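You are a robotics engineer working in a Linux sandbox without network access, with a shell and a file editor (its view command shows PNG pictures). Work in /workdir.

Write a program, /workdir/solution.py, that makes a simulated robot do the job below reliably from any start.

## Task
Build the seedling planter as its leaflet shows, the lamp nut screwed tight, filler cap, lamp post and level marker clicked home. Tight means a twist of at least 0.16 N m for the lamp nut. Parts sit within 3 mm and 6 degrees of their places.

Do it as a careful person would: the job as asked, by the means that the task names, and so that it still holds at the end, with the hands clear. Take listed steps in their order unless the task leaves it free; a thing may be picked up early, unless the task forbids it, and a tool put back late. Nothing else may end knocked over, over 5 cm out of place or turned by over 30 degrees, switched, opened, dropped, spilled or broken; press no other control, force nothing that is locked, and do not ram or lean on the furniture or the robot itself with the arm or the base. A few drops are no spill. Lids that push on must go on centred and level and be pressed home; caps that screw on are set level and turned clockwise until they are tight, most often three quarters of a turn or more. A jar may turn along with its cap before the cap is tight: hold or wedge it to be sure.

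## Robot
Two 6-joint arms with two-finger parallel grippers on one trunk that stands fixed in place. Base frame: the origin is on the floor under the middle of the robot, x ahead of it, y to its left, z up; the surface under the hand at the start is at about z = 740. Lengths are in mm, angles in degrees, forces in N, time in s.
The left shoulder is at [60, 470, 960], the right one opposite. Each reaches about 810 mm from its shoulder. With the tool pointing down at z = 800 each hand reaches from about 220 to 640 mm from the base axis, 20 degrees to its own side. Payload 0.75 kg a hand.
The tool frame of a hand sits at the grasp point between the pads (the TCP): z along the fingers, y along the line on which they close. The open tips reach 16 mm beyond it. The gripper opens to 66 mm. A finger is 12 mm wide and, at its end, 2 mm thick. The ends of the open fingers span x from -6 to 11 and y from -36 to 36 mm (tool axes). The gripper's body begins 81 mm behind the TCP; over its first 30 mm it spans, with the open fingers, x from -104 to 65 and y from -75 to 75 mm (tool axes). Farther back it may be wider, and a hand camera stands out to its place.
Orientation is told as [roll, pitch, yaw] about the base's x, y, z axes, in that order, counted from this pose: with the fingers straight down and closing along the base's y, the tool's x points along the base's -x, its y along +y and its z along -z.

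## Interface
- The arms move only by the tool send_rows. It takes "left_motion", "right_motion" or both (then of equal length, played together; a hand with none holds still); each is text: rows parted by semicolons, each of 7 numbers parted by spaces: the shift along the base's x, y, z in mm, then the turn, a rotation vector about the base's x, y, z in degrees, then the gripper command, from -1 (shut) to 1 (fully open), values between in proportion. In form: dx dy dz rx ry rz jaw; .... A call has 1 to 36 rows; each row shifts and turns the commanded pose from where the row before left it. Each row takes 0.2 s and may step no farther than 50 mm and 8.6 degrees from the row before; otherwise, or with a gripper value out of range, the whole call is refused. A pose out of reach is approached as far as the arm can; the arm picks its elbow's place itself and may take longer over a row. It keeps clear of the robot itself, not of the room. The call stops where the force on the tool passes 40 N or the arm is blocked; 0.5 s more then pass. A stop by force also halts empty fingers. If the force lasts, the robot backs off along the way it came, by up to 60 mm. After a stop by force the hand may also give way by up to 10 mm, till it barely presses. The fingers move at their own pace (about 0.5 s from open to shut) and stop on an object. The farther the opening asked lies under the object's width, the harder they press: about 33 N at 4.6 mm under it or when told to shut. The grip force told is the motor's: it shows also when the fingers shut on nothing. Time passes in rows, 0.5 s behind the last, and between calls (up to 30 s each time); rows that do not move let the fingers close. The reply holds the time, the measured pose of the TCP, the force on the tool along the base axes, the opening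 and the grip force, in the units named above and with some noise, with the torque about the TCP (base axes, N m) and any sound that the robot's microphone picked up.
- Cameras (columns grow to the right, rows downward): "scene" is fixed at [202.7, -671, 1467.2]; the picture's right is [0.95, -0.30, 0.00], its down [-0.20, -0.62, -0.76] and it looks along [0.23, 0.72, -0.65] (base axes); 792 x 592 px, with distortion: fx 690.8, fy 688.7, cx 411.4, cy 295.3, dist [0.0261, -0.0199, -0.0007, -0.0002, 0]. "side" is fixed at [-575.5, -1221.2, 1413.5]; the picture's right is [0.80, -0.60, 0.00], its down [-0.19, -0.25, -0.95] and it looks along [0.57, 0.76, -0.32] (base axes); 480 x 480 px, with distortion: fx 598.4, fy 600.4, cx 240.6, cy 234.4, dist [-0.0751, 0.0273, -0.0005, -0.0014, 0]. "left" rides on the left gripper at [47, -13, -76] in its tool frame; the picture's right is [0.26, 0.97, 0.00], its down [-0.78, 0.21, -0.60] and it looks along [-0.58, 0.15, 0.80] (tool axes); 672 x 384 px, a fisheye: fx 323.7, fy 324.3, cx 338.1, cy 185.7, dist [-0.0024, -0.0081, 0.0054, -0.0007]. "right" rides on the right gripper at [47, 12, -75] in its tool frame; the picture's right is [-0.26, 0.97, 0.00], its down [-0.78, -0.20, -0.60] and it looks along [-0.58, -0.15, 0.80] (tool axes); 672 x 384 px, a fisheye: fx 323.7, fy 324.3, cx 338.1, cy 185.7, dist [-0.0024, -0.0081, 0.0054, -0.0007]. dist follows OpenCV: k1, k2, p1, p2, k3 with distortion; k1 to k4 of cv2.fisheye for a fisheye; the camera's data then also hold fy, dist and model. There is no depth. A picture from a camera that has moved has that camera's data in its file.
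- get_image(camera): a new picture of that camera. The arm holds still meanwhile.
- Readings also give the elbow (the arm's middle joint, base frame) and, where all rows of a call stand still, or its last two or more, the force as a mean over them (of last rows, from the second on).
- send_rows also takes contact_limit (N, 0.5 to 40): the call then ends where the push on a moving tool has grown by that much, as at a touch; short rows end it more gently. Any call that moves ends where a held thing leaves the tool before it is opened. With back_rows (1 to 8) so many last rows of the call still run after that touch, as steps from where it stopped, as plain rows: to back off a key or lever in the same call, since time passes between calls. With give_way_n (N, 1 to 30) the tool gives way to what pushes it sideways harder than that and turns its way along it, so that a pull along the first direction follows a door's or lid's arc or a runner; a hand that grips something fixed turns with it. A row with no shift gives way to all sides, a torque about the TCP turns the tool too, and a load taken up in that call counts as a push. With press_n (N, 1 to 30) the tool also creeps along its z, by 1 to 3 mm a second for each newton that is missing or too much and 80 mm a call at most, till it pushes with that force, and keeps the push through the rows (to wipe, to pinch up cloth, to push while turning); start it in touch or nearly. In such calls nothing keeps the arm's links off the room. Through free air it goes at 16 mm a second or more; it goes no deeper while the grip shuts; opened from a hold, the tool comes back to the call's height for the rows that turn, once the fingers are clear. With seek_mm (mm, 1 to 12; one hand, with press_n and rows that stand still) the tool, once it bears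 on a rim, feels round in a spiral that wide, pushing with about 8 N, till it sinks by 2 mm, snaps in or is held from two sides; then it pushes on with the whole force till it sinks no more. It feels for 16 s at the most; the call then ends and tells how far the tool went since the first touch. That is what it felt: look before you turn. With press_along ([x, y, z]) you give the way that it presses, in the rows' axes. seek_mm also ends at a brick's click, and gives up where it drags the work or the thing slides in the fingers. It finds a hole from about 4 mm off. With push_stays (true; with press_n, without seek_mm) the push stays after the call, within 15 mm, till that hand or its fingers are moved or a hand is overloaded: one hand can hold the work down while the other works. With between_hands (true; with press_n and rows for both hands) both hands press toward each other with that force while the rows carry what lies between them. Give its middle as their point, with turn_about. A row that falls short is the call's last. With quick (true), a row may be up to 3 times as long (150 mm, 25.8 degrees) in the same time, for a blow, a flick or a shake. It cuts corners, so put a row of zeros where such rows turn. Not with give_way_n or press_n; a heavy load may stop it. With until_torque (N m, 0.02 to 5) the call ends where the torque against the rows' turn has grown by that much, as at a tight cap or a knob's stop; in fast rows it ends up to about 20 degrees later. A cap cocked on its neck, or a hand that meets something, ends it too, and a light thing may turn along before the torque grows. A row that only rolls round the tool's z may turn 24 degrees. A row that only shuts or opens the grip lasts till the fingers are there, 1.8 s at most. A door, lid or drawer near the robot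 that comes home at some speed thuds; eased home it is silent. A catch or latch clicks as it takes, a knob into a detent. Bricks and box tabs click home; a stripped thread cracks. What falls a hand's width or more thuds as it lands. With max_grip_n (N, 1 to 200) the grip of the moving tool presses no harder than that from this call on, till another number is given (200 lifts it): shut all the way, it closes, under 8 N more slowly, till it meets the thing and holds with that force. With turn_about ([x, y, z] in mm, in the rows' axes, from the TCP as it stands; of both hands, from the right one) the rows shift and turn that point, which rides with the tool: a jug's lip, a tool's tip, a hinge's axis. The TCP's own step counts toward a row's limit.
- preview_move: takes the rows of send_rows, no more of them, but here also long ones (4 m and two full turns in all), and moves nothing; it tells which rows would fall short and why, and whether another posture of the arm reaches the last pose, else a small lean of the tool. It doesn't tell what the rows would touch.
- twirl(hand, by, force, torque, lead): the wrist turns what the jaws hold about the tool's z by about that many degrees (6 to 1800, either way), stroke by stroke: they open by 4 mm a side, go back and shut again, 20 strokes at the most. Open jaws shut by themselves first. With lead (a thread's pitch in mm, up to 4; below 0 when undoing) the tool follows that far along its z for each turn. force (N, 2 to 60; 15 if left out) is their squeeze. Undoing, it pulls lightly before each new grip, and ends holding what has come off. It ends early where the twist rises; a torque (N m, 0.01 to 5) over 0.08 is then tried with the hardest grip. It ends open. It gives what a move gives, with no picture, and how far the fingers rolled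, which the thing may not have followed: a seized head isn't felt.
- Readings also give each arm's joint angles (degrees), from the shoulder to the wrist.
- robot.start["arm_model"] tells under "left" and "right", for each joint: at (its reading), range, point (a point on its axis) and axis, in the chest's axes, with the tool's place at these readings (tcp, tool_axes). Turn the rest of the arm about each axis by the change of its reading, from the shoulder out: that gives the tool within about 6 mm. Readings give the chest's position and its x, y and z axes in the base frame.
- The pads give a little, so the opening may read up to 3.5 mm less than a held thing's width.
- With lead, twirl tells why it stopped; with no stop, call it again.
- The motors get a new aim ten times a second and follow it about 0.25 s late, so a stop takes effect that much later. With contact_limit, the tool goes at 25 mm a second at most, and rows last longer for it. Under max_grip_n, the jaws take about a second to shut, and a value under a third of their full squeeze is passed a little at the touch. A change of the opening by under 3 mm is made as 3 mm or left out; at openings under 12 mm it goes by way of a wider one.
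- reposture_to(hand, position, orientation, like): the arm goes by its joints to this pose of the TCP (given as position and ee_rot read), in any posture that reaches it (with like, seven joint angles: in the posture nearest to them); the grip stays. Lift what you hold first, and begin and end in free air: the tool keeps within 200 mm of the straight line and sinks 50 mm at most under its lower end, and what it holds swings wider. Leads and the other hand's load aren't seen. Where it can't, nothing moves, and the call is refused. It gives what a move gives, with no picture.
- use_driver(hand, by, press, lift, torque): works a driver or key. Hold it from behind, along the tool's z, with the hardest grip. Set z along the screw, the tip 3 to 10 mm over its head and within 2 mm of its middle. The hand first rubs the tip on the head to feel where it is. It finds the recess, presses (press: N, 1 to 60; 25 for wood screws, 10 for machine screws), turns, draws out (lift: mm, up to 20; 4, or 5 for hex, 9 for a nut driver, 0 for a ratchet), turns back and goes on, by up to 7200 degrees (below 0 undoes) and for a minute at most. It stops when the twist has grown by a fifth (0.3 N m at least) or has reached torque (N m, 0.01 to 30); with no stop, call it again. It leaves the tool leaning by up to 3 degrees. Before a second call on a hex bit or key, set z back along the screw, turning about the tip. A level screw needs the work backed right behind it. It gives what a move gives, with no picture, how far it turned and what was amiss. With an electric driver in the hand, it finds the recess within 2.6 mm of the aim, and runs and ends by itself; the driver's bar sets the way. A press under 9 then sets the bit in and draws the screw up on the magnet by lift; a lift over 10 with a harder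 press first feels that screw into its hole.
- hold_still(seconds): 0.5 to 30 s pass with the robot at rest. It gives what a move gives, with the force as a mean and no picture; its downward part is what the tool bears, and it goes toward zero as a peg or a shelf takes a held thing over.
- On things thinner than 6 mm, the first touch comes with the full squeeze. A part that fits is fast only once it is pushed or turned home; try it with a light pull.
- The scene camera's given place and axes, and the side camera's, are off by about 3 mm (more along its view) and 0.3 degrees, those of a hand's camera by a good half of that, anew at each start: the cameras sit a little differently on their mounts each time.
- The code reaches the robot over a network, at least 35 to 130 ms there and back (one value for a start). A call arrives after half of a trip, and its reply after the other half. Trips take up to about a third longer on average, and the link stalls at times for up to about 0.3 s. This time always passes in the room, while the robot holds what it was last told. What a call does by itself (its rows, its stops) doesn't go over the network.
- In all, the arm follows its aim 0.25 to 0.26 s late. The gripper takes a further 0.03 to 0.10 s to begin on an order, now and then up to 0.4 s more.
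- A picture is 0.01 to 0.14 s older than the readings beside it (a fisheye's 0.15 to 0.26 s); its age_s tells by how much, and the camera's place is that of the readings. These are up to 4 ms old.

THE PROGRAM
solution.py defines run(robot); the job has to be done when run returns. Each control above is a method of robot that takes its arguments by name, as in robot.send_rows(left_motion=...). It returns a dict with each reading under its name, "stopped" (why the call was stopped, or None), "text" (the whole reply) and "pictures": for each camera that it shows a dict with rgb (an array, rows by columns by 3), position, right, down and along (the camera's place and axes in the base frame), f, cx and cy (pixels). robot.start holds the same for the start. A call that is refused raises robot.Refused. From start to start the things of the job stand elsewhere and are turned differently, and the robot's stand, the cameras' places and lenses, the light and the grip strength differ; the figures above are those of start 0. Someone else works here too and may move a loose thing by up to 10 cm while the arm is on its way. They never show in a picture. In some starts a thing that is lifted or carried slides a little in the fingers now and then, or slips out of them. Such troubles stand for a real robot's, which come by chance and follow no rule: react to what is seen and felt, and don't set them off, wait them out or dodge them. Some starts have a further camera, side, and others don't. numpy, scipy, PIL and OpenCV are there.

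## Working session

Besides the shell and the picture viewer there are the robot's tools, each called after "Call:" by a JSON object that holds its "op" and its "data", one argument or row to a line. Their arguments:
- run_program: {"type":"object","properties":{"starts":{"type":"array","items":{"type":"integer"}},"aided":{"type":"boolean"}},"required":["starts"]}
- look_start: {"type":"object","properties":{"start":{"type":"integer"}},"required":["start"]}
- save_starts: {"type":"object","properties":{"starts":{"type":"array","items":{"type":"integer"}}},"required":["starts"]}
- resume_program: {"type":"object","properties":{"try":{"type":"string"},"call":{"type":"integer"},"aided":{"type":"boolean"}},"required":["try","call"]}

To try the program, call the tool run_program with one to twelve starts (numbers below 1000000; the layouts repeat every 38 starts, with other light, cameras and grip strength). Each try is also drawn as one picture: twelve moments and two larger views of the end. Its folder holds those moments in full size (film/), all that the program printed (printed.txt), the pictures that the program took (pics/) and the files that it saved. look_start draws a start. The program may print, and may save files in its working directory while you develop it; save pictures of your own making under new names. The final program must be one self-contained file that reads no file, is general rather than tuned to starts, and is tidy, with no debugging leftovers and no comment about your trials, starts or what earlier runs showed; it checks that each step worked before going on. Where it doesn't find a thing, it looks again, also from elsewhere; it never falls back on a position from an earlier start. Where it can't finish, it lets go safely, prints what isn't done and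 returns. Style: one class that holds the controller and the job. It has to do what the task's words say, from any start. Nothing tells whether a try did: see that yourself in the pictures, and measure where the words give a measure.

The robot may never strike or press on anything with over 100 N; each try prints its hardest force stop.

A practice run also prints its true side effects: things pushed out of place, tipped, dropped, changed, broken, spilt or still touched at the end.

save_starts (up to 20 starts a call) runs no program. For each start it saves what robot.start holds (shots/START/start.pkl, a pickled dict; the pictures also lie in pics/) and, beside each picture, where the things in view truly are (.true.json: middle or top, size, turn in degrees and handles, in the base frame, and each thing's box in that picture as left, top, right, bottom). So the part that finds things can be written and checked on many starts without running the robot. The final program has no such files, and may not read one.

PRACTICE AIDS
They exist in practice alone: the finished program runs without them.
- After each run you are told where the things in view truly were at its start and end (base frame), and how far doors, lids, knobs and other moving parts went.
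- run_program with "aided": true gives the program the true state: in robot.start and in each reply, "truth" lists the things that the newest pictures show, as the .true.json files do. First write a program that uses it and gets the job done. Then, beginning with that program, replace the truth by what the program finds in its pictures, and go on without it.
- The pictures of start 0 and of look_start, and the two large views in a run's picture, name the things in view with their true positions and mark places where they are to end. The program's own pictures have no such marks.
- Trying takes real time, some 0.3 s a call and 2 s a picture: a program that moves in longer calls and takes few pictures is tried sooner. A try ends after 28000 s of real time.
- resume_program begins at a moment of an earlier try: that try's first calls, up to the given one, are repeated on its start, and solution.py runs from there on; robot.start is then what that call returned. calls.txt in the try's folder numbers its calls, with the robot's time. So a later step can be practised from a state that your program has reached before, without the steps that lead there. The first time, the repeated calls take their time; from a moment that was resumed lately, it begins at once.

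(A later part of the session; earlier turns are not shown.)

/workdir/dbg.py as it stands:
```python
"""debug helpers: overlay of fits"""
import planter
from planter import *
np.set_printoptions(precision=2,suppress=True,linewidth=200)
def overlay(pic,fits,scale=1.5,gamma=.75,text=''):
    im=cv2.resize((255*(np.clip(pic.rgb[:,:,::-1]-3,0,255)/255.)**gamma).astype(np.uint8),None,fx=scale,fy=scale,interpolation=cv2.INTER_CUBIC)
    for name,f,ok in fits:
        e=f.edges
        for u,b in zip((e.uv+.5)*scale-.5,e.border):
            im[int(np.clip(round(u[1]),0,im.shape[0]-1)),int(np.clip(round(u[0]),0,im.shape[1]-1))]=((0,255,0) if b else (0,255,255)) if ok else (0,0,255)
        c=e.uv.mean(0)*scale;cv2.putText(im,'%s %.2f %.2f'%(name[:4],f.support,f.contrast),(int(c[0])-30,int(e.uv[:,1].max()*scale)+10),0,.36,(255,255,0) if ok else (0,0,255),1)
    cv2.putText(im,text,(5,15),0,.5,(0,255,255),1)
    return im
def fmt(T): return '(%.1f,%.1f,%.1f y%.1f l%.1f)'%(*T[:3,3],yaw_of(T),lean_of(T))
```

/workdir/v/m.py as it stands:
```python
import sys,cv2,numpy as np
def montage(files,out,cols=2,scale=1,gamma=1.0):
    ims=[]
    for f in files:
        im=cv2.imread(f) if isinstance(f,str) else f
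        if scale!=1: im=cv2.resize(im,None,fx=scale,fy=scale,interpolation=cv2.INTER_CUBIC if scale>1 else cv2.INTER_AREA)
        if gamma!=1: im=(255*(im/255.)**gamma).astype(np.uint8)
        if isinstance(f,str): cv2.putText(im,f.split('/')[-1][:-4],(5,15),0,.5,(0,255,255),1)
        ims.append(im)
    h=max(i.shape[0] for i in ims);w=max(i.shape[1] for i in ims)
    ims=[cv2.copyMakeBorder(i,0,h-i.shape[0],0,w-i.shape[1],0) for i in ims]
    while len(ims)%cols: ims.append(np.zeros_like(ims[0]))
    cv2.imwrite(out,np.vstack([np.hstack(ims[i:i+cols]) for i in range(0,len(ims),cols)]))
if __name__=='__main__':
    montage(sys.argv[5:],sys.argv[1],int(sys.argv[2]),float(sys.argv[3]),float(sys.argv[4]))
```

```bash
cd /workdir && cat devrun.py && cat v/replay.py && cat v/zo.py && cat v/s.sh && sed -n 150,400p runs/035_start55/printed.txt | grep -v "drive\|grip " | cut -c1-200
```

```text
"""dev wrapper: logs, overlays, checkpoints"""
import sys,os,json,pickle,time,traceback,importlib
sys.path.insert(0,'/workdir')
from dbg import *
class Rob:
    def __init__(s,robot,n=0): s.r=robot;s.start=robot.start;s.n=n;s.log=[];s.last=robot.start;s.Refused=robot.Refused;s.truth=robot.start.get('truth')
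    def __getattr__(s,name):
        f=getattr(s.r,name)
        def g(**kw):
            t=time.time();r=f(**kw);s.n+=1
            if 'time_s' in r: s.last=r
            if r.get('truth'): s.truth=r['truth']
            s.log.append(dict(n=s.n,name=name,kw=kw,r={k:v for k,v in r.items() if k!='pictures'},dt=time.time()-t,pic={c:{k:v for k,v in p.items() if k!='rgb'} for c,p in r.get('pictures',{}).items()}))
            extra=[l for l in r.get('text','').split('\n') if l and not l.startswith(('time_s','left_','right_','chest','stops so far','stopped in row')) and 'joints allow' not in l] if name!='get_image' else []
            if r.get('stopped') or extra: print('   #%d'%s.n,name,'STOP' if r.get('stopped') else '',r.get('stopped') or '',extra)
            return r
        return g
D6=np.array([1,1,1,DEGREE,DEGREE,DEGREE])
class Dev(Builder):
    verbose=2;depth=0
    def say(s,*a): print('#%d'%s.robot.n,*a,flush=True)
    def photograph(s,h): s.pic=super().photograph(h);s.fits=[];return s.pic
    def match(s,pic,h,t):
        f=super().match(pic,h,t)
        if f: s.fits.append([t.name,f,False]);f.t=t
        return f
    def absorb(s,h,t,f):
        for e in s.fits:
            if e[1] is f: e[2]=True
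        super().absorb(h,t,f)
    def look(s,h,*w,**k):
        was={id(t):s.pose(t) for t in w if t.base is not None};known=[t.known for t in s.things]
        ok=super().look(h,*w,**k);os.makedirs('ov',exist_ok=True)
        fits=[e for e in s.fits if e[2] or e[1].support>.45 or e[0] in [t.name for t in w]]
        cv2.imwrite('ov/%03d.jpg'%s.robot.n,overlay(s.pic,fits,text=str(s.robot.n)),[cv2.IMWRITE_JPEG_QUALITY,92])
        q={}
        for n,f,o in s.fits:
            if o or id(f.t) not in q: q[id(f.t)]='%.2f/%.2f/%d'%(f.support,f.contrast,f.count)
        s.say(' look',h.name[0],' '.join('%s%s[%s] d=%s'%('' if t.seen else '!',t.name,q.get(id(t),''),(difference(was[id(t)],s.pose(t))/D6).round(1) if id(t) in was and t.base is not None else '') for t in w),
              *[('+' if t.known else 'LOST ')+t.name+('(%.0f,%.0f)[%s]'%(*s.pose(t)[:2,3],q.get(id(t),''))) for t,k in zip(s.things,known) if k!=t.known])
        s.dump('ov/%03d.pkl'%s.robot.n,h=h.name)
        return ok
    def drive(s,h,path,free=True,**k):
        q0=h.q;r=super().drive(h,path,free,**k)
        e=forward(h.shoulder,h.q)[0][:3,3]-forward(h.shoulder,path[-1])[0][:3,3]
        if s.verbose>1: s.say('   drive',h.name[0],len(path),'mv',((path[-1]-q0)/DEGREE).round(1),'err',((h.q-path[-1])/DEGREE).round(2),'tcp',e.round(1),'' if free else 'C F%s gap %s'%(s.F,h.gap))
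        return r
    def grip(s,h,o,*a): super().grip(h,o,*a);s.say(' grip %.0f'%o,'gap',h.gap,'F',s.robot.last[h.name+'_grip_force'])
    def roll(s,h,a,**k): super().roll(h,a,**k);s.say('   roll to %.0f at %.1f twist %.2f gap %.1f z %.1f'%(a/DEGREE,h.q[5]/DEGREE,h.twist,h.gap,s.pose(h)[2,3]),h.stopped or '')
    def pick(s,t,w):
        T=s.pose(t)@w.grasp;s.say('PICK',t.name,fmt(s.pose(t)),w.hand.name,'cost %.1f tilt %.0f'%(w.cost,180-lean_of(T)),(s.joints(w.hand,T)/DEGREE).round(0));return super().pick(t,w)
    def find(s,t,*a):
        try: return super().find(t,*a)
        except Trouble as e:
            if 'not to be found' in str(e): raise RuntimeError(str(e))
            raise
    def set_down(s,h,seat): s.say('SET DOWN',h.held.name,fmt(seat));return super().set_down(h,seat)
    def miss(s,t,p,seat):
        m=super().miss(t,p,seat);s.say(' miss',t.name,(m/D6).round(1));return m
    def send(s,h,aims,*a,**k):
        try: return super().send(h,aims,*a,**k)
        finally:
            s.F=s.robot.last[h.name+'_contact_force'];s.Tq=s.robot.last[h.name+'_ft_torque']
    def insist(s,step,*a):
        if step.__name__!='rest': s.checkpoint('%s %s'%(step.__name__,a[0] if a else ''))
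        return super().insist(step,*a)
    def dump(s,path,**k):
        class P(pickle.Pickler):
            def persistent_id(p,o): return 'grain' if isinstance(o,np.ndarray) and o.ndim==3 and o.shape[0]>300 else NAMED.get(id(o))
        P(open(path,'wb')).dump(dict(n=s.robot.n,state={k:v for k,v in s.__dict__.items() if k not in('robot','pic','fits')},**k))
    def checkpoint(s,tag):
        s.dump('ck_%03d.pkl'%s.robot.n,tag=tag);s.say('CHECKPOINT',tag,'t=%.0f'%s.robot.last['time_s'],'real %.0f'%(time.time()-T0))
    def show(s):
        print('; '.join(t.name+fmt(s.pose(t)) for t in s.things if t.base is not None))
        for h in s.hands: x=s.x[h.slot];print(h.name,'off',x[:6]/DEGREE,'sag',x[6:12]/DEGREE,'shift',x[12:15],'lag',(h.lag[:12]/DEGREE).round(2))
    def resume(s):
        steps=[(s.fetch_trough,)]*(not s.the('pump').done)
        for n,fs in FITTINGS.items(): steps+=[(s.fit_in,n,k) for k in range(sum(t.done for t in s.all(n)),len(fs))]
        return steps+[(s.tighten,)]
OBJ={**{'k:'+n:k for n,k in KINDS.items()},**{'m:'+n:k.model for n,k in KINDS.items()},**{'s:'+n:k.standing for n,k in KINDS.items()},'bare':KINDS['post'].model,'holder':shape(HOLDER),'leaf':LEAFLET.model,'standing':STANDING,'grain':np.zeros((384,672,2),np.float32)}
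NAMED={id(o):n for n,o in OBJ.items()}
def load(path):
    class U(pickle.Unpickler):
        def persistent_load(u,n): return OBJ[n]
    return U(open(path,'rb')).load()
T0=time.time()
def begin(robot,ck=None,cls=Dev):
    if ck is None: return cls(Rob(robot))
    c=load(ck);b=cls.__new__(cls);b.__dict__.update(c['state']);b.robot=Rob(robot,c['n'])
    for t in b.things: t.model=t.kind.standing if t.parent is None and t.rest is STANDING else t.kind.model
    return b
def guard(b,f):
    try: f()
    except Exception: traceback.print_exc(file=sys.stdout)
    finally:
        b.checkpoint('end');b.show();pickle.dump(b.robot.log,open('log.pkl','wb'))
"""offline re-look: usage run call... ; uses saved state before/after"""
import sys;sys.path.insert(0,'/workdir')
from devrun import *
import glob
from PIL import Image
class Fake:
    def __init__(s,run):
        s.run=run;s.log={l['n']:l for l in pickle.load(open(run+'/log.pkl','rb'))};s.n=0
        files=sorted([f for f in glob.glob(run+'/pics/*.png') if 'left' in f or 'right' in f],key=lambda f:int(os.path.basename(f).split('_')[0]))
        calls=[n for n in sorted(s.log) if s.log[n]['name']=='get_image' and s.log[n]['kw']['camera'] in('left','right')]
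        s.files=dict(zip(calls,files[-len(calls):]))
    def get_image(s,camera):
        l=s.log[s.n];p=dict(l['pic'][camera]);assert camera in s.files[s.n]
        p['rgb']=np.array(Image.open(s.files[s.n]).convert('RGB'));return {'pictures':{camera:p}}
def restore(run,n,fake=None):
    c=load('%s/ov/%03d.pkl'%(run,n));b=Dev.__new__(Dev);b.__dict__.update(c['state']);b.robot=fake or Fake(run);b.robot.n=n
    h=[h for h in b.hands if h.name==c['h']][0];b.photograph(h)
    return b,h
def zoom(pic,uv,size=360,gain=1.5,extra=None,pad=.65):
    c=(uv.min(0)+uv.max(0))/2;h=np.ptp(uv,axis=0).max()*pad;k=size/2/h
    im=cv2.warpAffine((255*np.clip(pic.rgb[:,:,::-1]/255*gain,0,1)**.8).astype(np.uint8),np.array([[k,0,size/2-k*c[0]],[0,k,size/2-k*c[1]]]),(size,size),flags=cv2.INTER_CUBIC)
    for u in (uv-c)*k+size/2: cv2.circle(im,(int(round(u[0])),int(round(u[1]))),1,(0,0,255),-1)
    if extra is not None:
        for u in (extra-c)*k+size/2: cv2.circle(im,(int(round(u[0])),int(round(u[1]))),1,(0,255,0),-1)
    return im
"""zo.py run n:name[@seat index] ... zoom with model points drawn, hidden ones too"""
import sys;sys.path.insert(0,'/workdir')
from v.replay import *
import v.m as M
run=glob.glob('runs/%s*'%sys.argv[1])[0];F=Fake(run);out=[];size=int(os.environ.get('S',600))
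for a in sys.argv[2:]:
    n,name,*k=a.split(':');b,h=restore(run,int(n),F)
    t=b.all(name)[int(k[0])] if k else h.held if h.held and h.held.name==name else min([t for t in b.all(name) if t.base is not None],key=lambda t:norm(b.relative(h,t)[0][:3,3]))
    pose=b.relative(h,t)[0];c=contour(t.model,inverse(pose)[:3,3]);uv=project(b.pic,apply(pose,c.P[c.seen]))
    im=zoom(b.pic,uv,size,float(os.environ.get('G',1.3)),pad=float(os.environ.get('P',.8)));cv2.putText(im,a,(5,15),0,.5,(0,255,255));out.append(im)
M.montage(out,'v/a.png',min(len(out),1500//size))
#!/bin/sh
for d in /workdir/runs/$1*; do echo "== $d"; grep -v "  drive\|  roll" $d/printed.txt | cut -c1-${2:-170} | grep "Trouble\|PICK\|SET\|LOST\|STOP\|thud\|crack\|!\|rror\|Not done\|built\|CHECKPOINT end\|reach"; done
#134 PICK trough (382.3,-25.8,739.9 y-19.0 l0.0) right cost 0.2 tilt 10 [ 39.  56. -39.   7.  66. -34.]
#137  look r trough[1.00/0.86/135] d=[-0.2 -0.4 -0.1 -0.  -0.   0.1]
   #143 send_rows STOP stopped in row 10 (right hand): the force on the tool passed its limit at 40 N (the readings are from after the stop); the commanded pose is now the measured one []
   #144 send_rows STOP stopped in row 3 (right hand): the force on the tool passed its limit at 40 N (the readings are from after the stop); the commanded pose is now the measured one []
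#148  look r trough[0.55/0.79/299] d=[-2.1  5.9 -0.2 -0.1 -0.  -2.1]
#148 PICK trough (333.9,-1.5,739.8 y-14.4 l0.1) right cost 0.2 tilt 10 [ 44.  53. -35.   7.  64. -33.]
#150  look r trough[1.00/0.90/138] d=[-0.3 -0.1 -0.  -0.  -0.  -0. ]
   #155 send_rows STOP stopped in row 8 (right hand): the force on the tool passed its limit at 40 N (the readings are from after the stop); the commanded pose is now the measured one []
   #156 send_rows STOP stopped in row 3 (right hand): the force on the tool passed its limit at 40 N (the readings are from after the stop); the commanded pose is now the measured one []
#160  look r trough[0.63/0.81/283] d=[-2.1  3.5 -0.2 -0.1 -0.  -1.4]
#160 PICK trough (334.3,-6.0,739.8 y-15.6 l0.1) right cost 0.2 tilt 10 [ 44.  52. -32.   7.  62. -33.]
#162  look r trough[1.00/0.83/134] d=[-0.1 -0.1 -0.  -0.  -0.   0. ]
   #167 send_rows STOP stopped in row 8 (right hand): the force on the tool passed its limit at 40 N (the readings are from after the stop); the commanded pose is now the measured one []
   #168 send_rows STOP stopped in row 3 (right hand): the force on the tool passed its limit at 40 N (the readings are from after the stop); the commanded pose is now the measured one []
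#172  look r trough[0.65/0.80/277] d=[-2.7  4.6 -0.2 -0.1  0.  -1.7]
#172 PICK trough (334.6,-9.2,739.8 y-16.6 l0.1) right cost 0.2 tilt 10 [ 43.  51. -30.   7.  61. -32.]
#174  look r trough[0.98/0.82/134] d=[ 0.  -0.1 -0.  -0.  -0.   0.1]
   #181 send_rows STOP stopped in row 8 (right hand): the force on the tool passed its limit at 40 N (the readings are from after the stop); the commanded pose is now the measured one []
   #182 send_rows STOP stopped in row 3 (right hand): the force on the tool passed its limit at 40 N (the readings are from after the stop); the commanded pose is now the measured one []
#186  look r trough[0.66/0.68/261] d=[-2.5  4.7 -0.3 -0.  -0.  -1.7]
#186 PICK trough (334.8,-11.5,739.7 y-17.0 l0.0) right cost 0.2 tilt 10 [ 43.  50. -29.   7.  61. -32.]
#188  look r trough[1.00/0.86/135] d=[ 0.  -0.3  0.  -0.   0.   0.1]
   #196 send_rows STOP stopped in row 9 (right hand): the force on the tool passed its limit at 40 N (the readings are from after the stop); the commanded pose is now the measured one []
   #197 send_rows STOP stopped in row 3 (right hand): the force on the tool passed its limit at 40 N (the readings are from after the stop); the commanded pose is now the measured one []
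#201  look r trough[0.65/0.73/263] d=[-2.1  4.9 -0.2 -0.  -0.  -1.6]
#201 PICK trough (334.9,-13.8,739.8 y-17.5 l0.0) right cost 0.2 tilt 10 [ 43.  50. -27.   7.  60. -32.]
#203  look r trough[1.00/0.83/130] d=[-0.  -0.2  0.  -0.  -0.   0. ]
   #211 send_rows STOP stopped in row 9 (right hand): the force on the tool passed its limit at 40 N (the readings are from after the stop); the commanded pose is now the measured one []
   #212 send_rows STOP stopped in row 3 (right hand): the force on the tool passed its limit at 40 N (the readings are from after the stop); the commanded pose is now the measured one []
#216  look r trough[0.63/0.72/263] d=[-2.9  4.7 -0.3 -0.  -0.  -1.6]
#216 CHECKPOINT fit_in pump t=376 real 517
#216 PICK trough (334.7,-14.9,739.7 y-17.5 l0.0) right cost 0.2 tilt 10 [ 43.  49. -27.   7.  60. -32.]
#218  look r trough[0.98/0.83/133] d=[-0.1 -0.2  0.1 -0.   0.   0. ]
   #223 send_rows STOP stopped in row 9 (right hand): the arm was blocked; the commanded pose is now the measured one []
   #224 send_rows STOP stopped in row 3 (right hand): the force on the tool passed its limit at 40 N (the readings are from after the stop); the commanded pose is now the measured one []
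#228  look r trough[0.69/0.71/260] d=[-2.9  3.7 -0.3 -0.   0.  -1.1]
#228 PICK trough (334.9,-14.6,739.7 y-16.9 l0.0) right cost 0.2 tilt 10 [ 43.  50. -28.   7.  60. -32.]
#230  look r trough[1.00/0.84/135] d=[-0.  -0.1  0.1 -0.  -0.   0.1]
   #237 send_rows STOP stopped in row 9 (right hand): the arm was blocked; the commanded pose is now the measured one []
   #238 send_rows STOP stopped in row 3 (right hand): the force on the tool passed its limit at 40 N (the readings are from after the stop); the commanded pose is now the measured one []
#242  look r trough[0.68/0.68/280] d=[-2.5  6.3 -0.1 -0.1 -0.  -1.8]
#242 PICK trough (334.8,-14.7,739.9 y-16.8 l0.1) right cost 0.2 tilt 10 [ 43.  50. -28.   7.  61. -32.]
#244  look r trough[1.00/0.86/134] d=[ 0.1 -0.3  0.  -0.   0.   0.1]
   #249 send_rows STOP stopped in row 9 (right hand): the force on the tool passed its limit at 40 N (the readings are from after the stop); the commanded pose is now the measured one []
   #250 send_rows STOP stopped in row 3 (right hand): the force on the tool passed its limit at 40 N (the readings are from after the stop); the commanded pose is now the measured one []
#254  look r trough[0.64/0.81/278] d=[-2.2  3.  -0.2 -0.1 -0.  -1. ]
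#254 PICK trough (334.6,-13.7,739.8 y-16.1 l0.1) right cost 0.2 tilt 10 [ 43.  51. -29.   7.  61. -33.]
#256  look r trough[1.00/0.83/133] d=[-0.  -0.2  0.  -0.   0.   0. ]
   #261 send_rows STOP stopped in row 9 (right hand): the force on the tool passed its limit at 40 N (the readings are from after the stop); the commanded pose is now the measured one []
   #262 send_rows STOP stopped in row 3 (right hand): the force on the tool passed its limit at 40 N (the readings are from after the stop); the commanded pose is now the measured one []
#266  look r trough[0.63/0.79/280] d=[-2.6  3.  -0.1 -0.1 -0.  -1.4]
#266 PICK trough (334.3,-14.1,739.9 y-15.7 l0.1) right cost 0.2 tilt 10 [ 43.  51. -29.   7.  61. -33.]
#268  look r trough[1.00/0.82/133] d=[-0.  -0.   0.  -0.  -0.   0.1]
   #273 send_rows STOP stopped in row 8 (right hand): the force on the tool passed its limit at 40 N (the readings are from after the stop); the commanded pose is now the measured one []
   #274 send_rows STOP stopped in row 4 (right hand): the force on the tool passed its limit at 40 N (the readings are from after the stop); the commanded pose is now the measured one []
#278  look r trough[0.67/0.76/283] d=[-2.6  4.8 -0.1 -0.  -0.  -1.9]
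#278 PICK trough (334.2,-15.8,739.9 y-16.0 l0.1) right cost 0.2 tilt 10 [ 43.  50. -28.   7.  61. -33.]
#280  look r trough[1.00/0.83/133] d=[-0.1 -0.1  0.  -0.   0.   0.1]
   #285 send_rows STOP stopped in row 8 (right hand): the force on the tool passed its limit at 40 N (the readings are from after the stop); the commanded pose is now the measured one []
   #286 send_rows STOP stopped in row 4 (right hand): the force on the tool passed its limit at 40 N (the readings are from after the stop); the commanded pose is now the measured one []
#290  look r trough[0.67/0.76/287] d=[-2.4  5.  -0.2 -0.  -0.  -1.9]
#290 PICK trough (334.9,-17.4,739.8 y-16.1 l0.0) right cost 0.2 tilt 10 [ 43.  50. -28.   7.  61. -33.]
#292  look r trough[1.00/0.86/135] d=[-0.1 -0.1  0.  -0.   0.   0. ]
   #298 send_rows STOP stopped in row 9 (right hand): the arm was blocked; the commanded pose is now the measured one []
   #299 send_rows STOP stopped in row 4 (right hand): the force on the tool passed its limit at 40 N (the readings are from after the stop); the commanded pose is now the measured one []
#303  look r trough[0.69/0.70/282] d=[-2.5  5.3 -0.2 -0.   0.  -1.8]
#303 PICK pump (263.6,298.4,739.9 y103.4 l0.2) left cost 0.3 tilt 0 [-41.  14.  49.   1.  29. 126.]
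#306  look l pump[0.67/0.53/98] d=[ 0.3 -0.1 -0.  -0.  -0.  -0.1]
#315  look l pump[0.96/0.63/77] d=[-0.1 -0.9  1.6  0.4  0.5  0.4]
#317  look l pump[] d=[-0.1  0.4 -0.2  0.1 -0.  -0. ] trough[0.65/0.37/168] d=[-0.3  0.5  0.   0.1 -0.   0.1]
#324  look l pump[0.77/0.25/57] d=[ 0.1 -0.  -0.3  0.4 -0.1 -0.1] trough[0.61/0.42/88] d=[-0.  -0.1 -0.   0.  -0.   0.1]
#324  miss pump [-0.5 -0.4  0.9 -0.   0.3  0.4]
#325  miss pump [-0.6 -0.   0.9 -0.2  0.5  0.4]
#328  look l pump[0.74/0.33/72] d=[ 0.3 -0.3 -0.1 -0.2  0.1 -0.1] trough[0.63/0.61/192] d=[-0.1 -0.2 -0.   0.  -0.  -0. ]
#328  miss pump [ 0.4 -0.1 -0.1 -0.2  0.1 -0. ]
#328 CHECKPOINT fit_in float t=559 real 787
#328 PICK pump (298.9,21.3,745.8 y-15.6 l0.2) right cost 0.3 tilt 0 [ 64.  53. -30.   1.  68. -10.]
#331  look r pump[0.71/0.58/83] d=[ 0.3 -0.7 -0.2  0.1 -0.2 -0. ]
#338  look r pump[0.95/0.77/78] d=[ 0.2 -0.4  1.1  0.8 -0.3 -0.2]
#338 SET DOWN pump (262.0,-220.0,740.0 y-15.6 l0.0)
```

```bash
cd /workdir && python v/m.py v/a.png 2 1 1.3 runs/035_start55/ov/009.jpg runs/035_start55/ov/084.jpg runs/035_start55/ov/094.jpg runs/035_start55/ov/096.jpg; ls runs/035_start55 runs/035_start55/ov | head -30
```

```text
runs/035_start55:
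calls.txt
ck_000.pkl
ck_026.pkl
ck_028.pkl
ck_1119.pkl
ck_216.pkl
ck_328.pkl
ck_463.pkl
ck_612.pkl
film
film.png
log.pkl
ov
pics
printed.txt
solution.py

runs/035_start55/ov:
002.jpg
002.pkl
004.jpg
004.pkl
007.jpg
007.pkl
009.jpg
009.pkl
011.jpg
011.pkl
013.jpg
```

View /workdir/v/a.png

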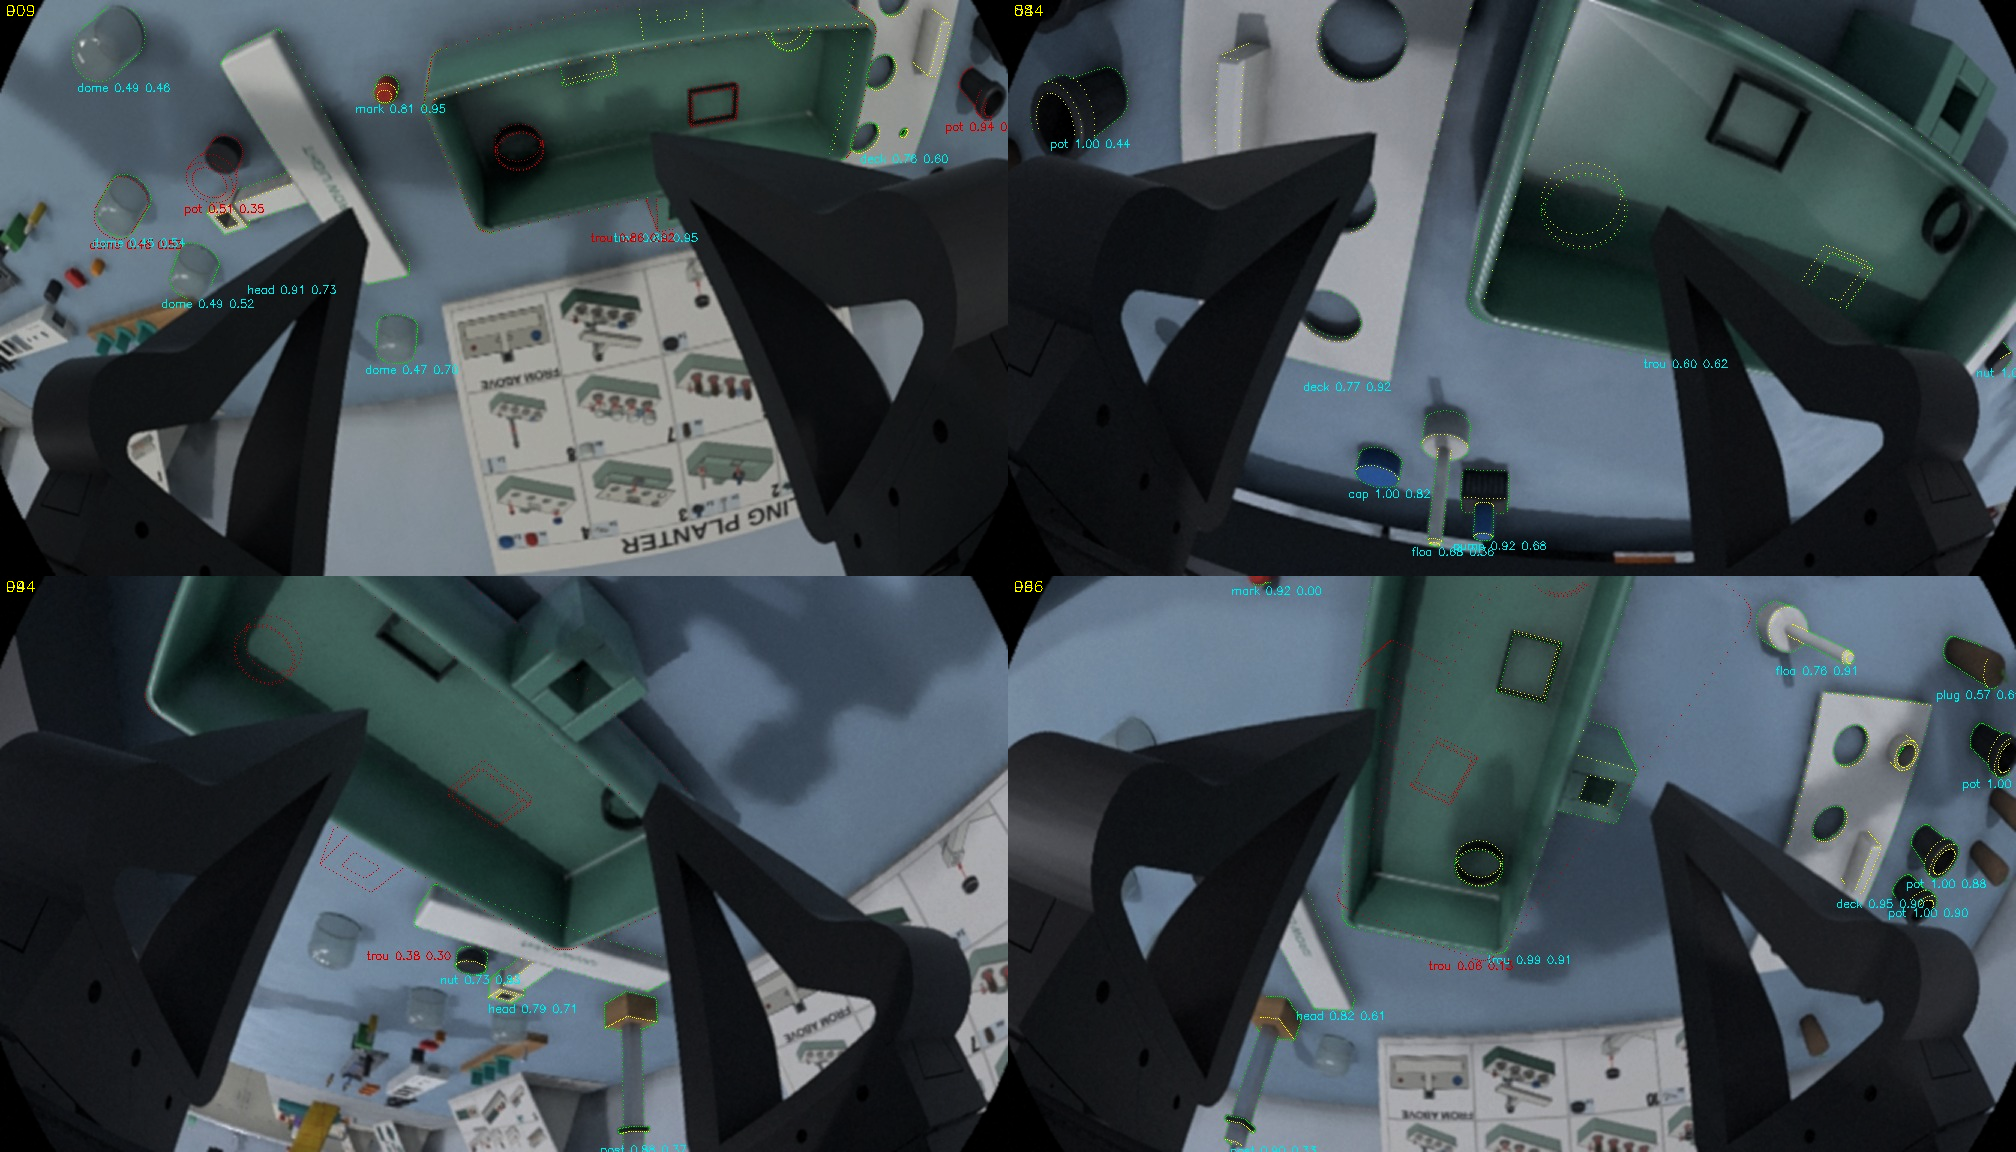

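```bash
cd /workdir && grep -v "  roll" runs/035_start38/printed.txt | awk '/CHECKPOINT fit_in pot/{f=1} f' | cut -c1-230 | head -70; grep -n "pot\|plug" runs/035_start38/printed.txt | head -12 | cut -c1-250
```

```text
#311 CHECKPOINT fit_in pot t=560 real 851
#312    drive l 15 mv [ 38.6 -39.8  56.1  13.8  -5.1 -16. ] err [-0.08 -0.43  0.2   0.03 -0.15 -0.12] tcp [-0.3 -0.4  1.9] 
#313  look l !pot[0.33/0.60/42] d=[0. 0. 0. 0. 0. 0.]
#314    drive l 15 mv [-22.4 -17.6  19.   16.8  -0.9  49.8] err [ 0.03 -0.19  0.05 -0.05 -0.06  0.13] tcp [-0.   0.   0.7] 
#315  look l !pot[0.49/0.69/77] d=[0. 0. 0. 0. 0. 0.]
#316    drive l 15 mv [ 37.3  -4.   -8.  -16.8  12.2 125. ] err [ 0.02 -0.13 -0.05 -0.06  0.52 -0.  ] tcp [-1.6 -0.4  0.9] 
#317  look l !pot[0.62/0.73/63] d=[0. 0. 0. 0. 0. 0.]
#318    drive l 17 mv [ -4.9  44.2 -50.9   0.    6.5  95.2] err [-0.07 -0.27  0.36  0.06 -0.28 -0.26] tcp [-0.4 -0.4  0.5] 
#319  look l !pot[0.45/0.58/69] d=[0. 0. 0. 0. 0. 0.]
#320    drive l 30 mv [ -16.9  -44.5   60.7    0.1  -16.2 -216.7] err [-0.07 -0.49  0.23  0.09 -0.21  0.04] tcp [-0.4  0.   1.1] 
#321  look l !pot[0.56/0.60/75] d=[0. 0. 0. 0. 0. 0.]
#322    drive l 15 mv [ 13.2  42.1 -50.3  -0.9  -6.3  93.4] err [ 0.04 -0.23  0.04 -0.2   0.09 -0.02] tcp [-0.3 -0.2  1.8] 
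#323  look l !pot[] d=[0. 0. 0. 0. 0. 0.]
#324    drive l 15 mv [-20.4  -0.7  -4.1   0.9  19.9  59.3] err [-0.08  0.13 -0.37  0.12 -0.11 -0.36] tcp [ 1.8 -0.9  0.8] 
#325  look l !pot[] d=[0. 0. 0. 0. 0. 0.]
#326    drive l 15 mv [ -3.4  -2.7  10.2 -10.    4.3  79.1] err [-0.02 -0.05  0.15  0.05  0.02 -0.05] tcp [-0.7  0.3 -0.3] 
#327  look l !pot[] d=[0. 0. 0. 0. 0. 0.]
#328    drive l 23 mv [   4.9   10.8  -18.3    8.9  -19.  -136.9] err [-0.07 -0.23  0.26  0.01  0.03  0.16] tcp [-1.2 -0.3  0.7] 
#329  look l !pot[] d=[0. 0. 0. 0. 0. 0.]
#330    drive l 12 mv [-13.2  -0.9   1.7 -11.4   4.8  49.7] err [ 0.09  0.11 -0.05  0.03  0.16 -0.25] tcp [ 0.2  1.  -0.9] 
#331  look l !pot[] d=[0. 0. 0. 0. 0. 0.]
#332    drive l 15 mv [-20.1   2.6 -10.2  12.3  16.7  57. ] err [ 0.02  0.01 -0.23  0.02 -0.04  0.18] tcp [ 0.8 -0.7  1.1] 
#333  look l !pot[] d=[0. 0. 0. 0. 0. 0.]
#334    drive l 20 mv [ 21.6   2.6  11.5  -8.8 -42.9 -93.8] err [-0.18  0.03 -0.15  0.21  0.12 -0.22] tcp [-0.6 -1.4  0.4] 
#335  look l !pot[] d=[0. 0. 0. 0. 0. 0.]
#336    drive l 15 mv [ 16.3 -61.7  57.6   8.5  32.9 -28.5] err [ 0.2  -0.36 -0.43 -0.11  0.41 -0.1 ] tcp [0.5 0.4 3.7] 
#337    drive r 11 mv [ 20.9  37.9 -27.1   2.1 -24.5 -20.4] err [-0.19  0.34  0.21  0.19  0.45 -0.11] tcp [-1.8 -2.5 -4.3] 
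#338  look r !pot[] d=[0. 0. 0. 0. 0. 0.]
#339    drive r 15 mv [  9.1   1.3  -8.8  -2.6  21.3 -69.7] err [-0.08  0.07  0.01 -0.05 -0.16 -0.16] tcp [ 0.8 -0.2 -0.6] 
#340  look r !pot[] d=[0. 0. 0. 0. 0. 0.]
#341    drive r 23 mv [  3.8  35.8 -45.6 -28.6  -0.9 150.4] err [-0.01 -0.53  0.38  0.11 -0.55  0.34] tcp [0.4 1.2 3.6] 
#342  look r !pot[] d=[0. 0. 0. 0. 0. 0.]
#343    drive r 13 mv [-21.5 -26.2  30.9  28.6   6.9  31.6] err [ 0.04  0.19  0.63 -0.24 -0.74 -0.14] tcp [-0.2 -0.6 -4.8] 
#344  look r !pot[] d=[0. 0. 0. 0. 0. 0.]
#345    drive r 20 mv [  -4.5  -41.2   52.2    0.2  -11.2 -124.3] err [-0.1  -0.13 -0.2   0.28 -0.21  0.19] tcp [1.6 1.1 1.5] 
#346  look r !pot[] d=[0. 0. 0. 0. 0. 0.]
#347    drive r 11 mv [ -2.1  35.5 -26.1 -18.  -36.4  51.1] err [-0.02  0.36 -0.03 -0.25 -0.05  0.3 ] tcp [ 0.1 -0.5 -2.8] 
#348  look r !pot[] d=[0. 0. 0. 0. 0. 0.]
Traceback (most recent call last):
  File "/workdir/devrun.py", line 53, in find
    try: return super().find(t,*a)
                ~~~~~~~~~~~~^^^^^^
  File "/workdir/planter.py", line 1368, in find
    raise Trouble('the %s is not to be found' % thing.name)
planter.Trouble: the pot is not to be found

During handling of the above exception, another exception occurred:

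Traceback (most recent call last):
  File "/workdir/devrun.py", line 93, in guard
    try: f()
         ~^^
  File "/workdir/planter.py", line 1813, in build
    self.insist(*steps[0][1:])
    ~~~~~~~~~~~^^^^^^^^^^^^^^^
  File "/workdir/devrun.py", line 66, in insist
    return super().insist(step,*a)
           ~~~~~~~~~~~~~~^^^^^^^^^
  File "/workdir/planter.py", line 1793, in insist
    return step(*arguments)
  File "/workdir/planter.py", line 1727, in fit_in
    thing, way = self.choose(name, how)
                 ~~~~~~~~~~~^^^^^^^^^^^
  File "/workdir/planter.py", line 1695, in choose
    self.find(thing)
    ~~~~~~~~~^^^^^^^
  File "/workdir/devrun.py", line 55, in find
    if 'not to be found' in str(e): raise RuntimeError(str(e))
                                    ^^^^^^^^^^^^^^^^^^^^^^^^^^
RuntimeError: the pot is not to be found
2:#2  look l  +trough(589,121)[0.86/0.86/234] +deck(501,383)[0.97/0.90/307] +pump(371,217)[0.96/0.82/100] +pot(308,415)[1.00/0.86/76] +pot(409,487)[1.00/0.83/62] +float(432,184)[0.86/0.97/100] +cap(445,123)[0.91/0.99/58] +marker(422,-5)[0.67/0.96/48]
17:#18  look l  +pot(656,533)[1.00/0.80/61] +pot(684,439)[0.90/0.91/84]
19:#20  look l  +plug(725,508)[0.70/0.86/83]
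21:#22  look l  +plug(573,571)[0.78/0.87/90] +plug(499,573)[0.73/0.83/90]
25:#26  look l  +plug(409,598)[0.73/0.86/81]
279:#245  look l deck[0.91/0.90/261] d=[-19.4  71.5   0.1  -0.   -0.   12.2] +deck(500,438)[0.91/0.90/261] LOST pot(407,493)[0.02/0.02/43]
360:#311 CHECKPOINT fit_in pot t=560 real 851
362:#313  look l !pot[0.33/0.60/42] d=[0. 0. 0. 0. 0. 0.]
364:#315  look l !pot[0.49/0.69/77] d=[0. 0. 0. 0. 0. 0.]
366:#317  look l !pot[0.62/0.73/63] d=[0. 0. 0. 0. 0. 0.]
368:#319  look l !pot[0.45/0.58/69] d=[0. 0. 0. 0. 0. 0.]
370:#321  look l !pot[0.56/0.60/75] d=[0. 0. 0. 0. 0. 0.]
```

```bash
cd /workdir && for s in 49 53 56 61 62 69; do v/s.sh 035_start$s 200 | grep -v "PICK\|torque grew\|SET DOWN"; done
```

```text
== /workdir/runs/035_start49
#78  look l marker[0.82/0.62/22] d=[-0.2  0.   0.9  1.1  1.  -0. ] LOST dome(311,-254)[0.05/0.26/42]
Trouble: the deck does not sit in its place.
#530  look r nut[] d=[-0.1 -0.2  0.1 -0.   0.   0. ] !post[] d=[ 0.  -0.4 -0.1  0.   0.  -0. ] head[0.95/0.83/75] d=[ 0.  -0.6 -0.2 -0.   0.  -0. ]
#533  look r nut[] d=[ 0.2  0.1  0.  -0.  -0.  -0. ] !post[] d=[ 0.2 -0.1  0.  -0.   0.   0. ] head[0.96/0.55/50] d=[0.2 0.1 0.2 0.1 0.  0. ]
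#537  look r nut[0.98/0.94/49] d=[-0.1 -0.5  0.1  1.2 -0.3 -0. ] !post[] d=[ 0.  -0.1 -0.   0.  -0.  -0. ] head[0.91/0.78/58] d=[-0.  -0.1 -0.  -0.  -0.1 -0.1]
The planter is built.
#608 CHECKPOINT end t=1079 real 2021
== /workdir/runs/035_start53
#29  look r !dome[0.78/0.91/41] d=
#522  look r nut[] d=[ 0.  -0.2 -0.1  0.  -0.  -0. ] !post[] d=[ 0.1 -0.2  0.   0.  -0.   0. ] head[0.97/0.78/76] d=[ 0.  -0.6 -0.1 -0.  -0.  -0. ]
#526  look r nut[] d=[-0.1 -0.1 -0.1 -0.  -0.   0. ] !post[] d=[-0.  -0.2  0.1  0.  -0.  -0. ] head[0.90/0.67/57] d=[-0.1 -0.3  0.1  0.   0.  -0. ]
#530  look r nut[1.00/0.92/51] d=[ 0.  -0.4  0.1  1.4  0.2  0. ] !post[] d=[ 0.1  0.3 -0.   0.1 -0.   0. ] head[0.84/0.81/57] d=[ 0.1  0.1 -0.1 -0.  -0.   0. ]
The planter is built.
#607 CHECKPOINT end t=1044 real 1932
== /workdir/runs/035_start56
#22  look l  +plug(743,389)[0.80/0.83/90] +plug(593,499)[0.76/0.81/90] LOST nut(614,441)[0.18/0.11/33]
#28  look l !nut[] d=[ 0.4  0.   0.   0.  -0.   0. ]
#30  look l !nut[] d=[ 0.1 -0.   0.   0.   0.  -0. ]
#32  look l !nut[] d=[-0.2  0.1 -0.   0.  -0.   0. ]
#34  look l !nut[] d=[ 0.  0.  0.  0. -0. -0.]
#36  look l !nut[] d=[-0. -0. -0.  0.  0. -0.]
#38  look l !nut[] d=[-0.2  0.1 -0.  -0.  -0.   0. ]
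#40  look l !nut[] d=[ 0.1 -0.   0.   0.  -0.  -0. ]
#42  look l !nut[] d=[-0.1  0.  -0.   0.   0.  -0. ]
#44  look l !nut[] d=[ 0.  0. -0. -0. -0.  0.]
#46  look l !nut[] d=[ 0.1 -0.   0.   0.  -0.   0. ]
#48  look l !nut[] d=[-0.   0.1  0.  -0.  -0.   0. ]
#50  look l !nut[] d=[ 0.1 -0.1  0.   0.  -0.  -0. ]
#53  look r !nut[] d=[-0.  0.  0.  0.  0. -0.]
#178  look l !deck[0.01/0.01/158] d=[-0. -0.  0.  0. -0. -0.]
Trouble: the deck is not where it was.
#180  look l !deck[0.93/0.99/164] d=[0. 0. 0. 0. 0. 0.]
The planter is built.
#617 CHECKPOINT end t=1108 real 2015
== /workdir/runs/035_start61
#493  look r nut[] d=[ 0.3  0.  -0.  -0.  -0.1  0. ] !post[] d=[ 0.3 -0.3  0.   0.  -0.   0. ] head[0.96/0.98/76] d=[ 0.3 -0.3  0.1 -0.  -0.1  0.1]
#496  look r nut[] d=[ 0.1 -0.  -0.   0.  -0.  -0. ] !post[] d=[ 0.2 -0.1  0.   0.  -0.   0. ] head[0.90/0.68/59] d=[ 0.2 -0.1  0.1  0.  -0.   0. ]
#500  look r nut[1.00/0.95/50] d=[-0.2 -0.1  0.3  1.   0.5  0. ] !post[] d=[-0.  0.  0.  0. -0.  0.] head[0.90/0.75/62] d=[-0.1 -0.  -0.   0.  -0.   0. ]
The planter is built.
#562 CHECKPOINT end t=992 real 1892
== /workdir/runs/035_start62
#22  look l  +pot(672,409)[1.00/0.91/78] +pot(421,341)[0.95/0.78/66] +plug(792,388)[0.74/0.88/90] LOST nut(421,341)[0.31/0.20/58]
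#28  look l !nut[] d=[ 0.1 -0.   0.  -0.   0.  -0. ]
#30  look l !nut[] d=[ 0.  0.  0. -0. -0. -0.]
#32  look l !nut[] d=[-0.  0.  0.  0.  0.  0.]
#34  look l !nut[] d=[-0.1  0.1 -0.   0.  -0.   0. ]
#36  look l !nut[] d=[-0.   0.1 -0.  -0.   0.  -0. ]
#38  look l !nut[] d=[ 0. -0.  0. -0.  0. -0.]
#40  look l !nut[] d=[ 0.1 -0.   0.  -0.  -0.  -0. ]
#42  look l !nut[] d=[-0.1  0.   0.   0.   0.   0. ]
#44  look l !nut[] d=[ 0.1  0.1  0.  -0.   0.  -0. ]
#46  look l !nut[0.93/0.82/30] d=[-3.2 -0.5 -0.  -0.   0.   0. ]
#48  look l !nut[] d=[0. 0. 0. 0. 0. 0.]
#50  look l !nut[] d=[0. 0. 0. 0. 0. 0.]
#53  look r !nut[] d=[0. 0. 0. 0. 0. 0.]
#136  look r !trough[0.21/0.18/233] d=[0. 0. 0. 0. 0. 0.] LOST trough(394,63)[0.21/0.18/233]
#550  look r nut[] d=[-0.3 -0.3  0.1 -0.   0.  -0. ] !post[] d=[-0.  -0.3  0.   0.  -0.   0. ] head[0.98/0.82/76] d=[-0.1 -0.3 -0.   0.   0.   0. ]
#553  look r nut[] d=[-0.1  0.1  0.3 -0.   0.  -0. ] !post[] d=[-0.  0. -0. -0.  0.  0.] head[0.94/0.72/57] d=[-0.1  0.1  0.   0.1  0.1  0. ]
#557  look r nut[1.00/0.93/51] d=[ 0.2 -0.3  0.2  1.2  0.2  0. ] !post[] d=[-0.  0.  0.  0.  0.  0.] head[0.92/0.78/59] d=[-0.1 -0.   0.  -0.  -0.   0. ]
The planter is built.
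#628 CHECKPOINT end t=1110 real 1992
== /workdir/runs/035_start69
#22  look l  +pot(496,388)[1.00/0.89/61] +plug(545,501)[0.90/0.79/84] LOST nut(496,389)[0.33/0.18/58]
#28  look l !nut[] d=[ 0. -0. -0.  0.  0.  0.]
#30  look l !nut[] d=[-0.1 -0.1 -0.  -0.  -0.   0. ]
#32  look l !nut[] d=[-0. -0. -0.  0. -0.  0.]
#34  look l !nut[] d=[ 0.1 -0.   0.   0.   0.  -0. ]
#36  look l !nut[] d=[ 0.  0.  0. -0.  0. -0.]
#38  look l !nut[] d=[-0.2  0.1  0.  -0.   0.  -0. ]
#40  look l !nut[] d=[ 0.2 -0.   0.   0.   0.  -0. ]
#42  look l !nut[] d=[ 0.1  0.   0.   0.   0.  -0. ]
#44  look l !nut[] d=[-0.1  0.   0.   0.   0.  -0. ]
#46  look l !nut[] d=[ 0.1  0.1  0.  -0.   0.   0. ]
#48  look l !nut[] d=[ 0.1  0.1  0.  -0.   0.  -0. ]
#50  look l !nut[] d=[-0.  0.  0.  0.  0.  0.]
The planter is built.
#661 CHECKPOINT end t=1188 real 2144
```

```bash
cd /workdir && python v/m.py v/a.png 2 1 1.3 runs/035_start38/ov/245.jpg runs/035_start38/ov/313.jpg runs/035_start38/ov/315.jpg runs/035_start38/ov/317.jpg; grep -v "  drive" runs/035_start38/printed.txt | sed -n '/#23[0-9]/,/#262/p' | cut -c1-200 | head -30
```

```text
#231  look l float[1.00/0.78/65] d=[ 0.4 -0.4  0.4  0.   0.1 -0. ] trough[0.99/0.74/144] d=[ 0.2  0.1 -0.   0.  -0.  -0. ]
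#231  miss float [ 0.1 -0.4  0.4  0.   0.1 -0. ]
#231 CHECKPOINT fit_in deck t=422 real 603
#231 PICK deck (500.3,390.0,739.9 y0.0 l0.1) left cost 0.3 tilt 0 [-8. 36.  6.  1. 48. -7.]
#233  look l deck[0.93/0.92/162] d=[ 0.2 -0.2 -0.  -0.  -0.  -0.1]
#238  grip 0 gap 11.5 F 25.0
#240  look l deck[1.00/0.85/58] d=[-0.2 -0.4 -0.3 -0.4  0.1  0.1]
   #241 send_rows STOP stopped in row 7 (left hand): the held thing left the tool; the commanded pose is now the measured one []
#241  miss deck [-125.6 -326.9  -56.3   -0.1   -0.1  167.4]
Trouble: the deck slipped out.
#243  look l !deck[0.91/0.98/221] d=[0. 0. 0. 0. 0. 0.]
#245  look l deck[0.91/0.90/261] d=[-19.4  71.5   0.1  -0.   -0.   12.2] +deck(500,438)[0.91/0.90/261] LOST pot(407,493)[0.02/0.02/43]
#245 PICK deck (500.2,437.6,740.1 y-1.5 l0.0) left cost 0.3 tilt 0 [-2. 35.  7.  1. 48.  1.]
#247  look l deck[0.93/0.95/160] d=[-0.2 -0.1 -0.  -0.  -0.  -0. ]
#252  grip 0 gap 11.5 F 25.4
#254  look l deck[1.00/0.82/60] d=[ 0.1 -0.1 -0.  -0.3 -0.1  0.1]
#256  look l deck[] d=[ 0.2  0.6  0.3  0.  -0.1 -0. ] trough[0.91/0.91/23] d=[-0.5 -0.7 -0.  -0.   0.   0.1]
#259  look l deck[] d=[ 0.1  0.1 -0.2 -0.  -0.  -0. ] trough[0.93/0.59/46] d=[-0.3 -0.1  0.   0.   0.   0. ]
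#259  miss deck [ 1.1 -0.7 19.6 -0.3 -0.3  0. ]
#260  miss deck [ 0.8 -0.1 -0.3 -0.2 -0.1 -0.1]
#261  grip 21 gap 21.4 F 0.0
#263  look l deck[1.00/0.97/74] d=[ 0.4 -0.2 -0.5 -0.3 -0.3 -0.4] trough[0.65/0.47/75] d=[-0.  -0.1  0.   0.   0.   0. ]
#263  miss deck [ 0.4 -0.1 -0.5 -0.3 -0.3 -0.4]
#263 CHECKPOINT fit_in marker t=481 real 703
#263 PICK marker (261.3,-81.0,740.3 y-15.0 l0.0) right cost 0.0 tilt 0 [ 64.  36.   9.  -3.  44. 122.]
#266  look r marker[0.92/0.90/48] d=[ 0.3  0.5  0.  -0.  -0.  -0. ]
#273  grip 0 gap 14.8 F 25.1
#275  look r marker[0.95/0.62/22] d=[-0.5  0.6  2.9  1.7  1.   0. ]
#277  look r marker[] d=[ 0.5 -0.3  0.1 -0.   0.   0. ] deck[0.91/0.79/113] d=[-0.  -0.4  0.   0.   0.2  0.1]
#280  look r marker[] d=[ 0.   0.1 -0.2 -0.   0.  -0. ] deck[0.81/0.60/103] d=[ 0.2 -0.   0.1  0.   0.   0. ]
```

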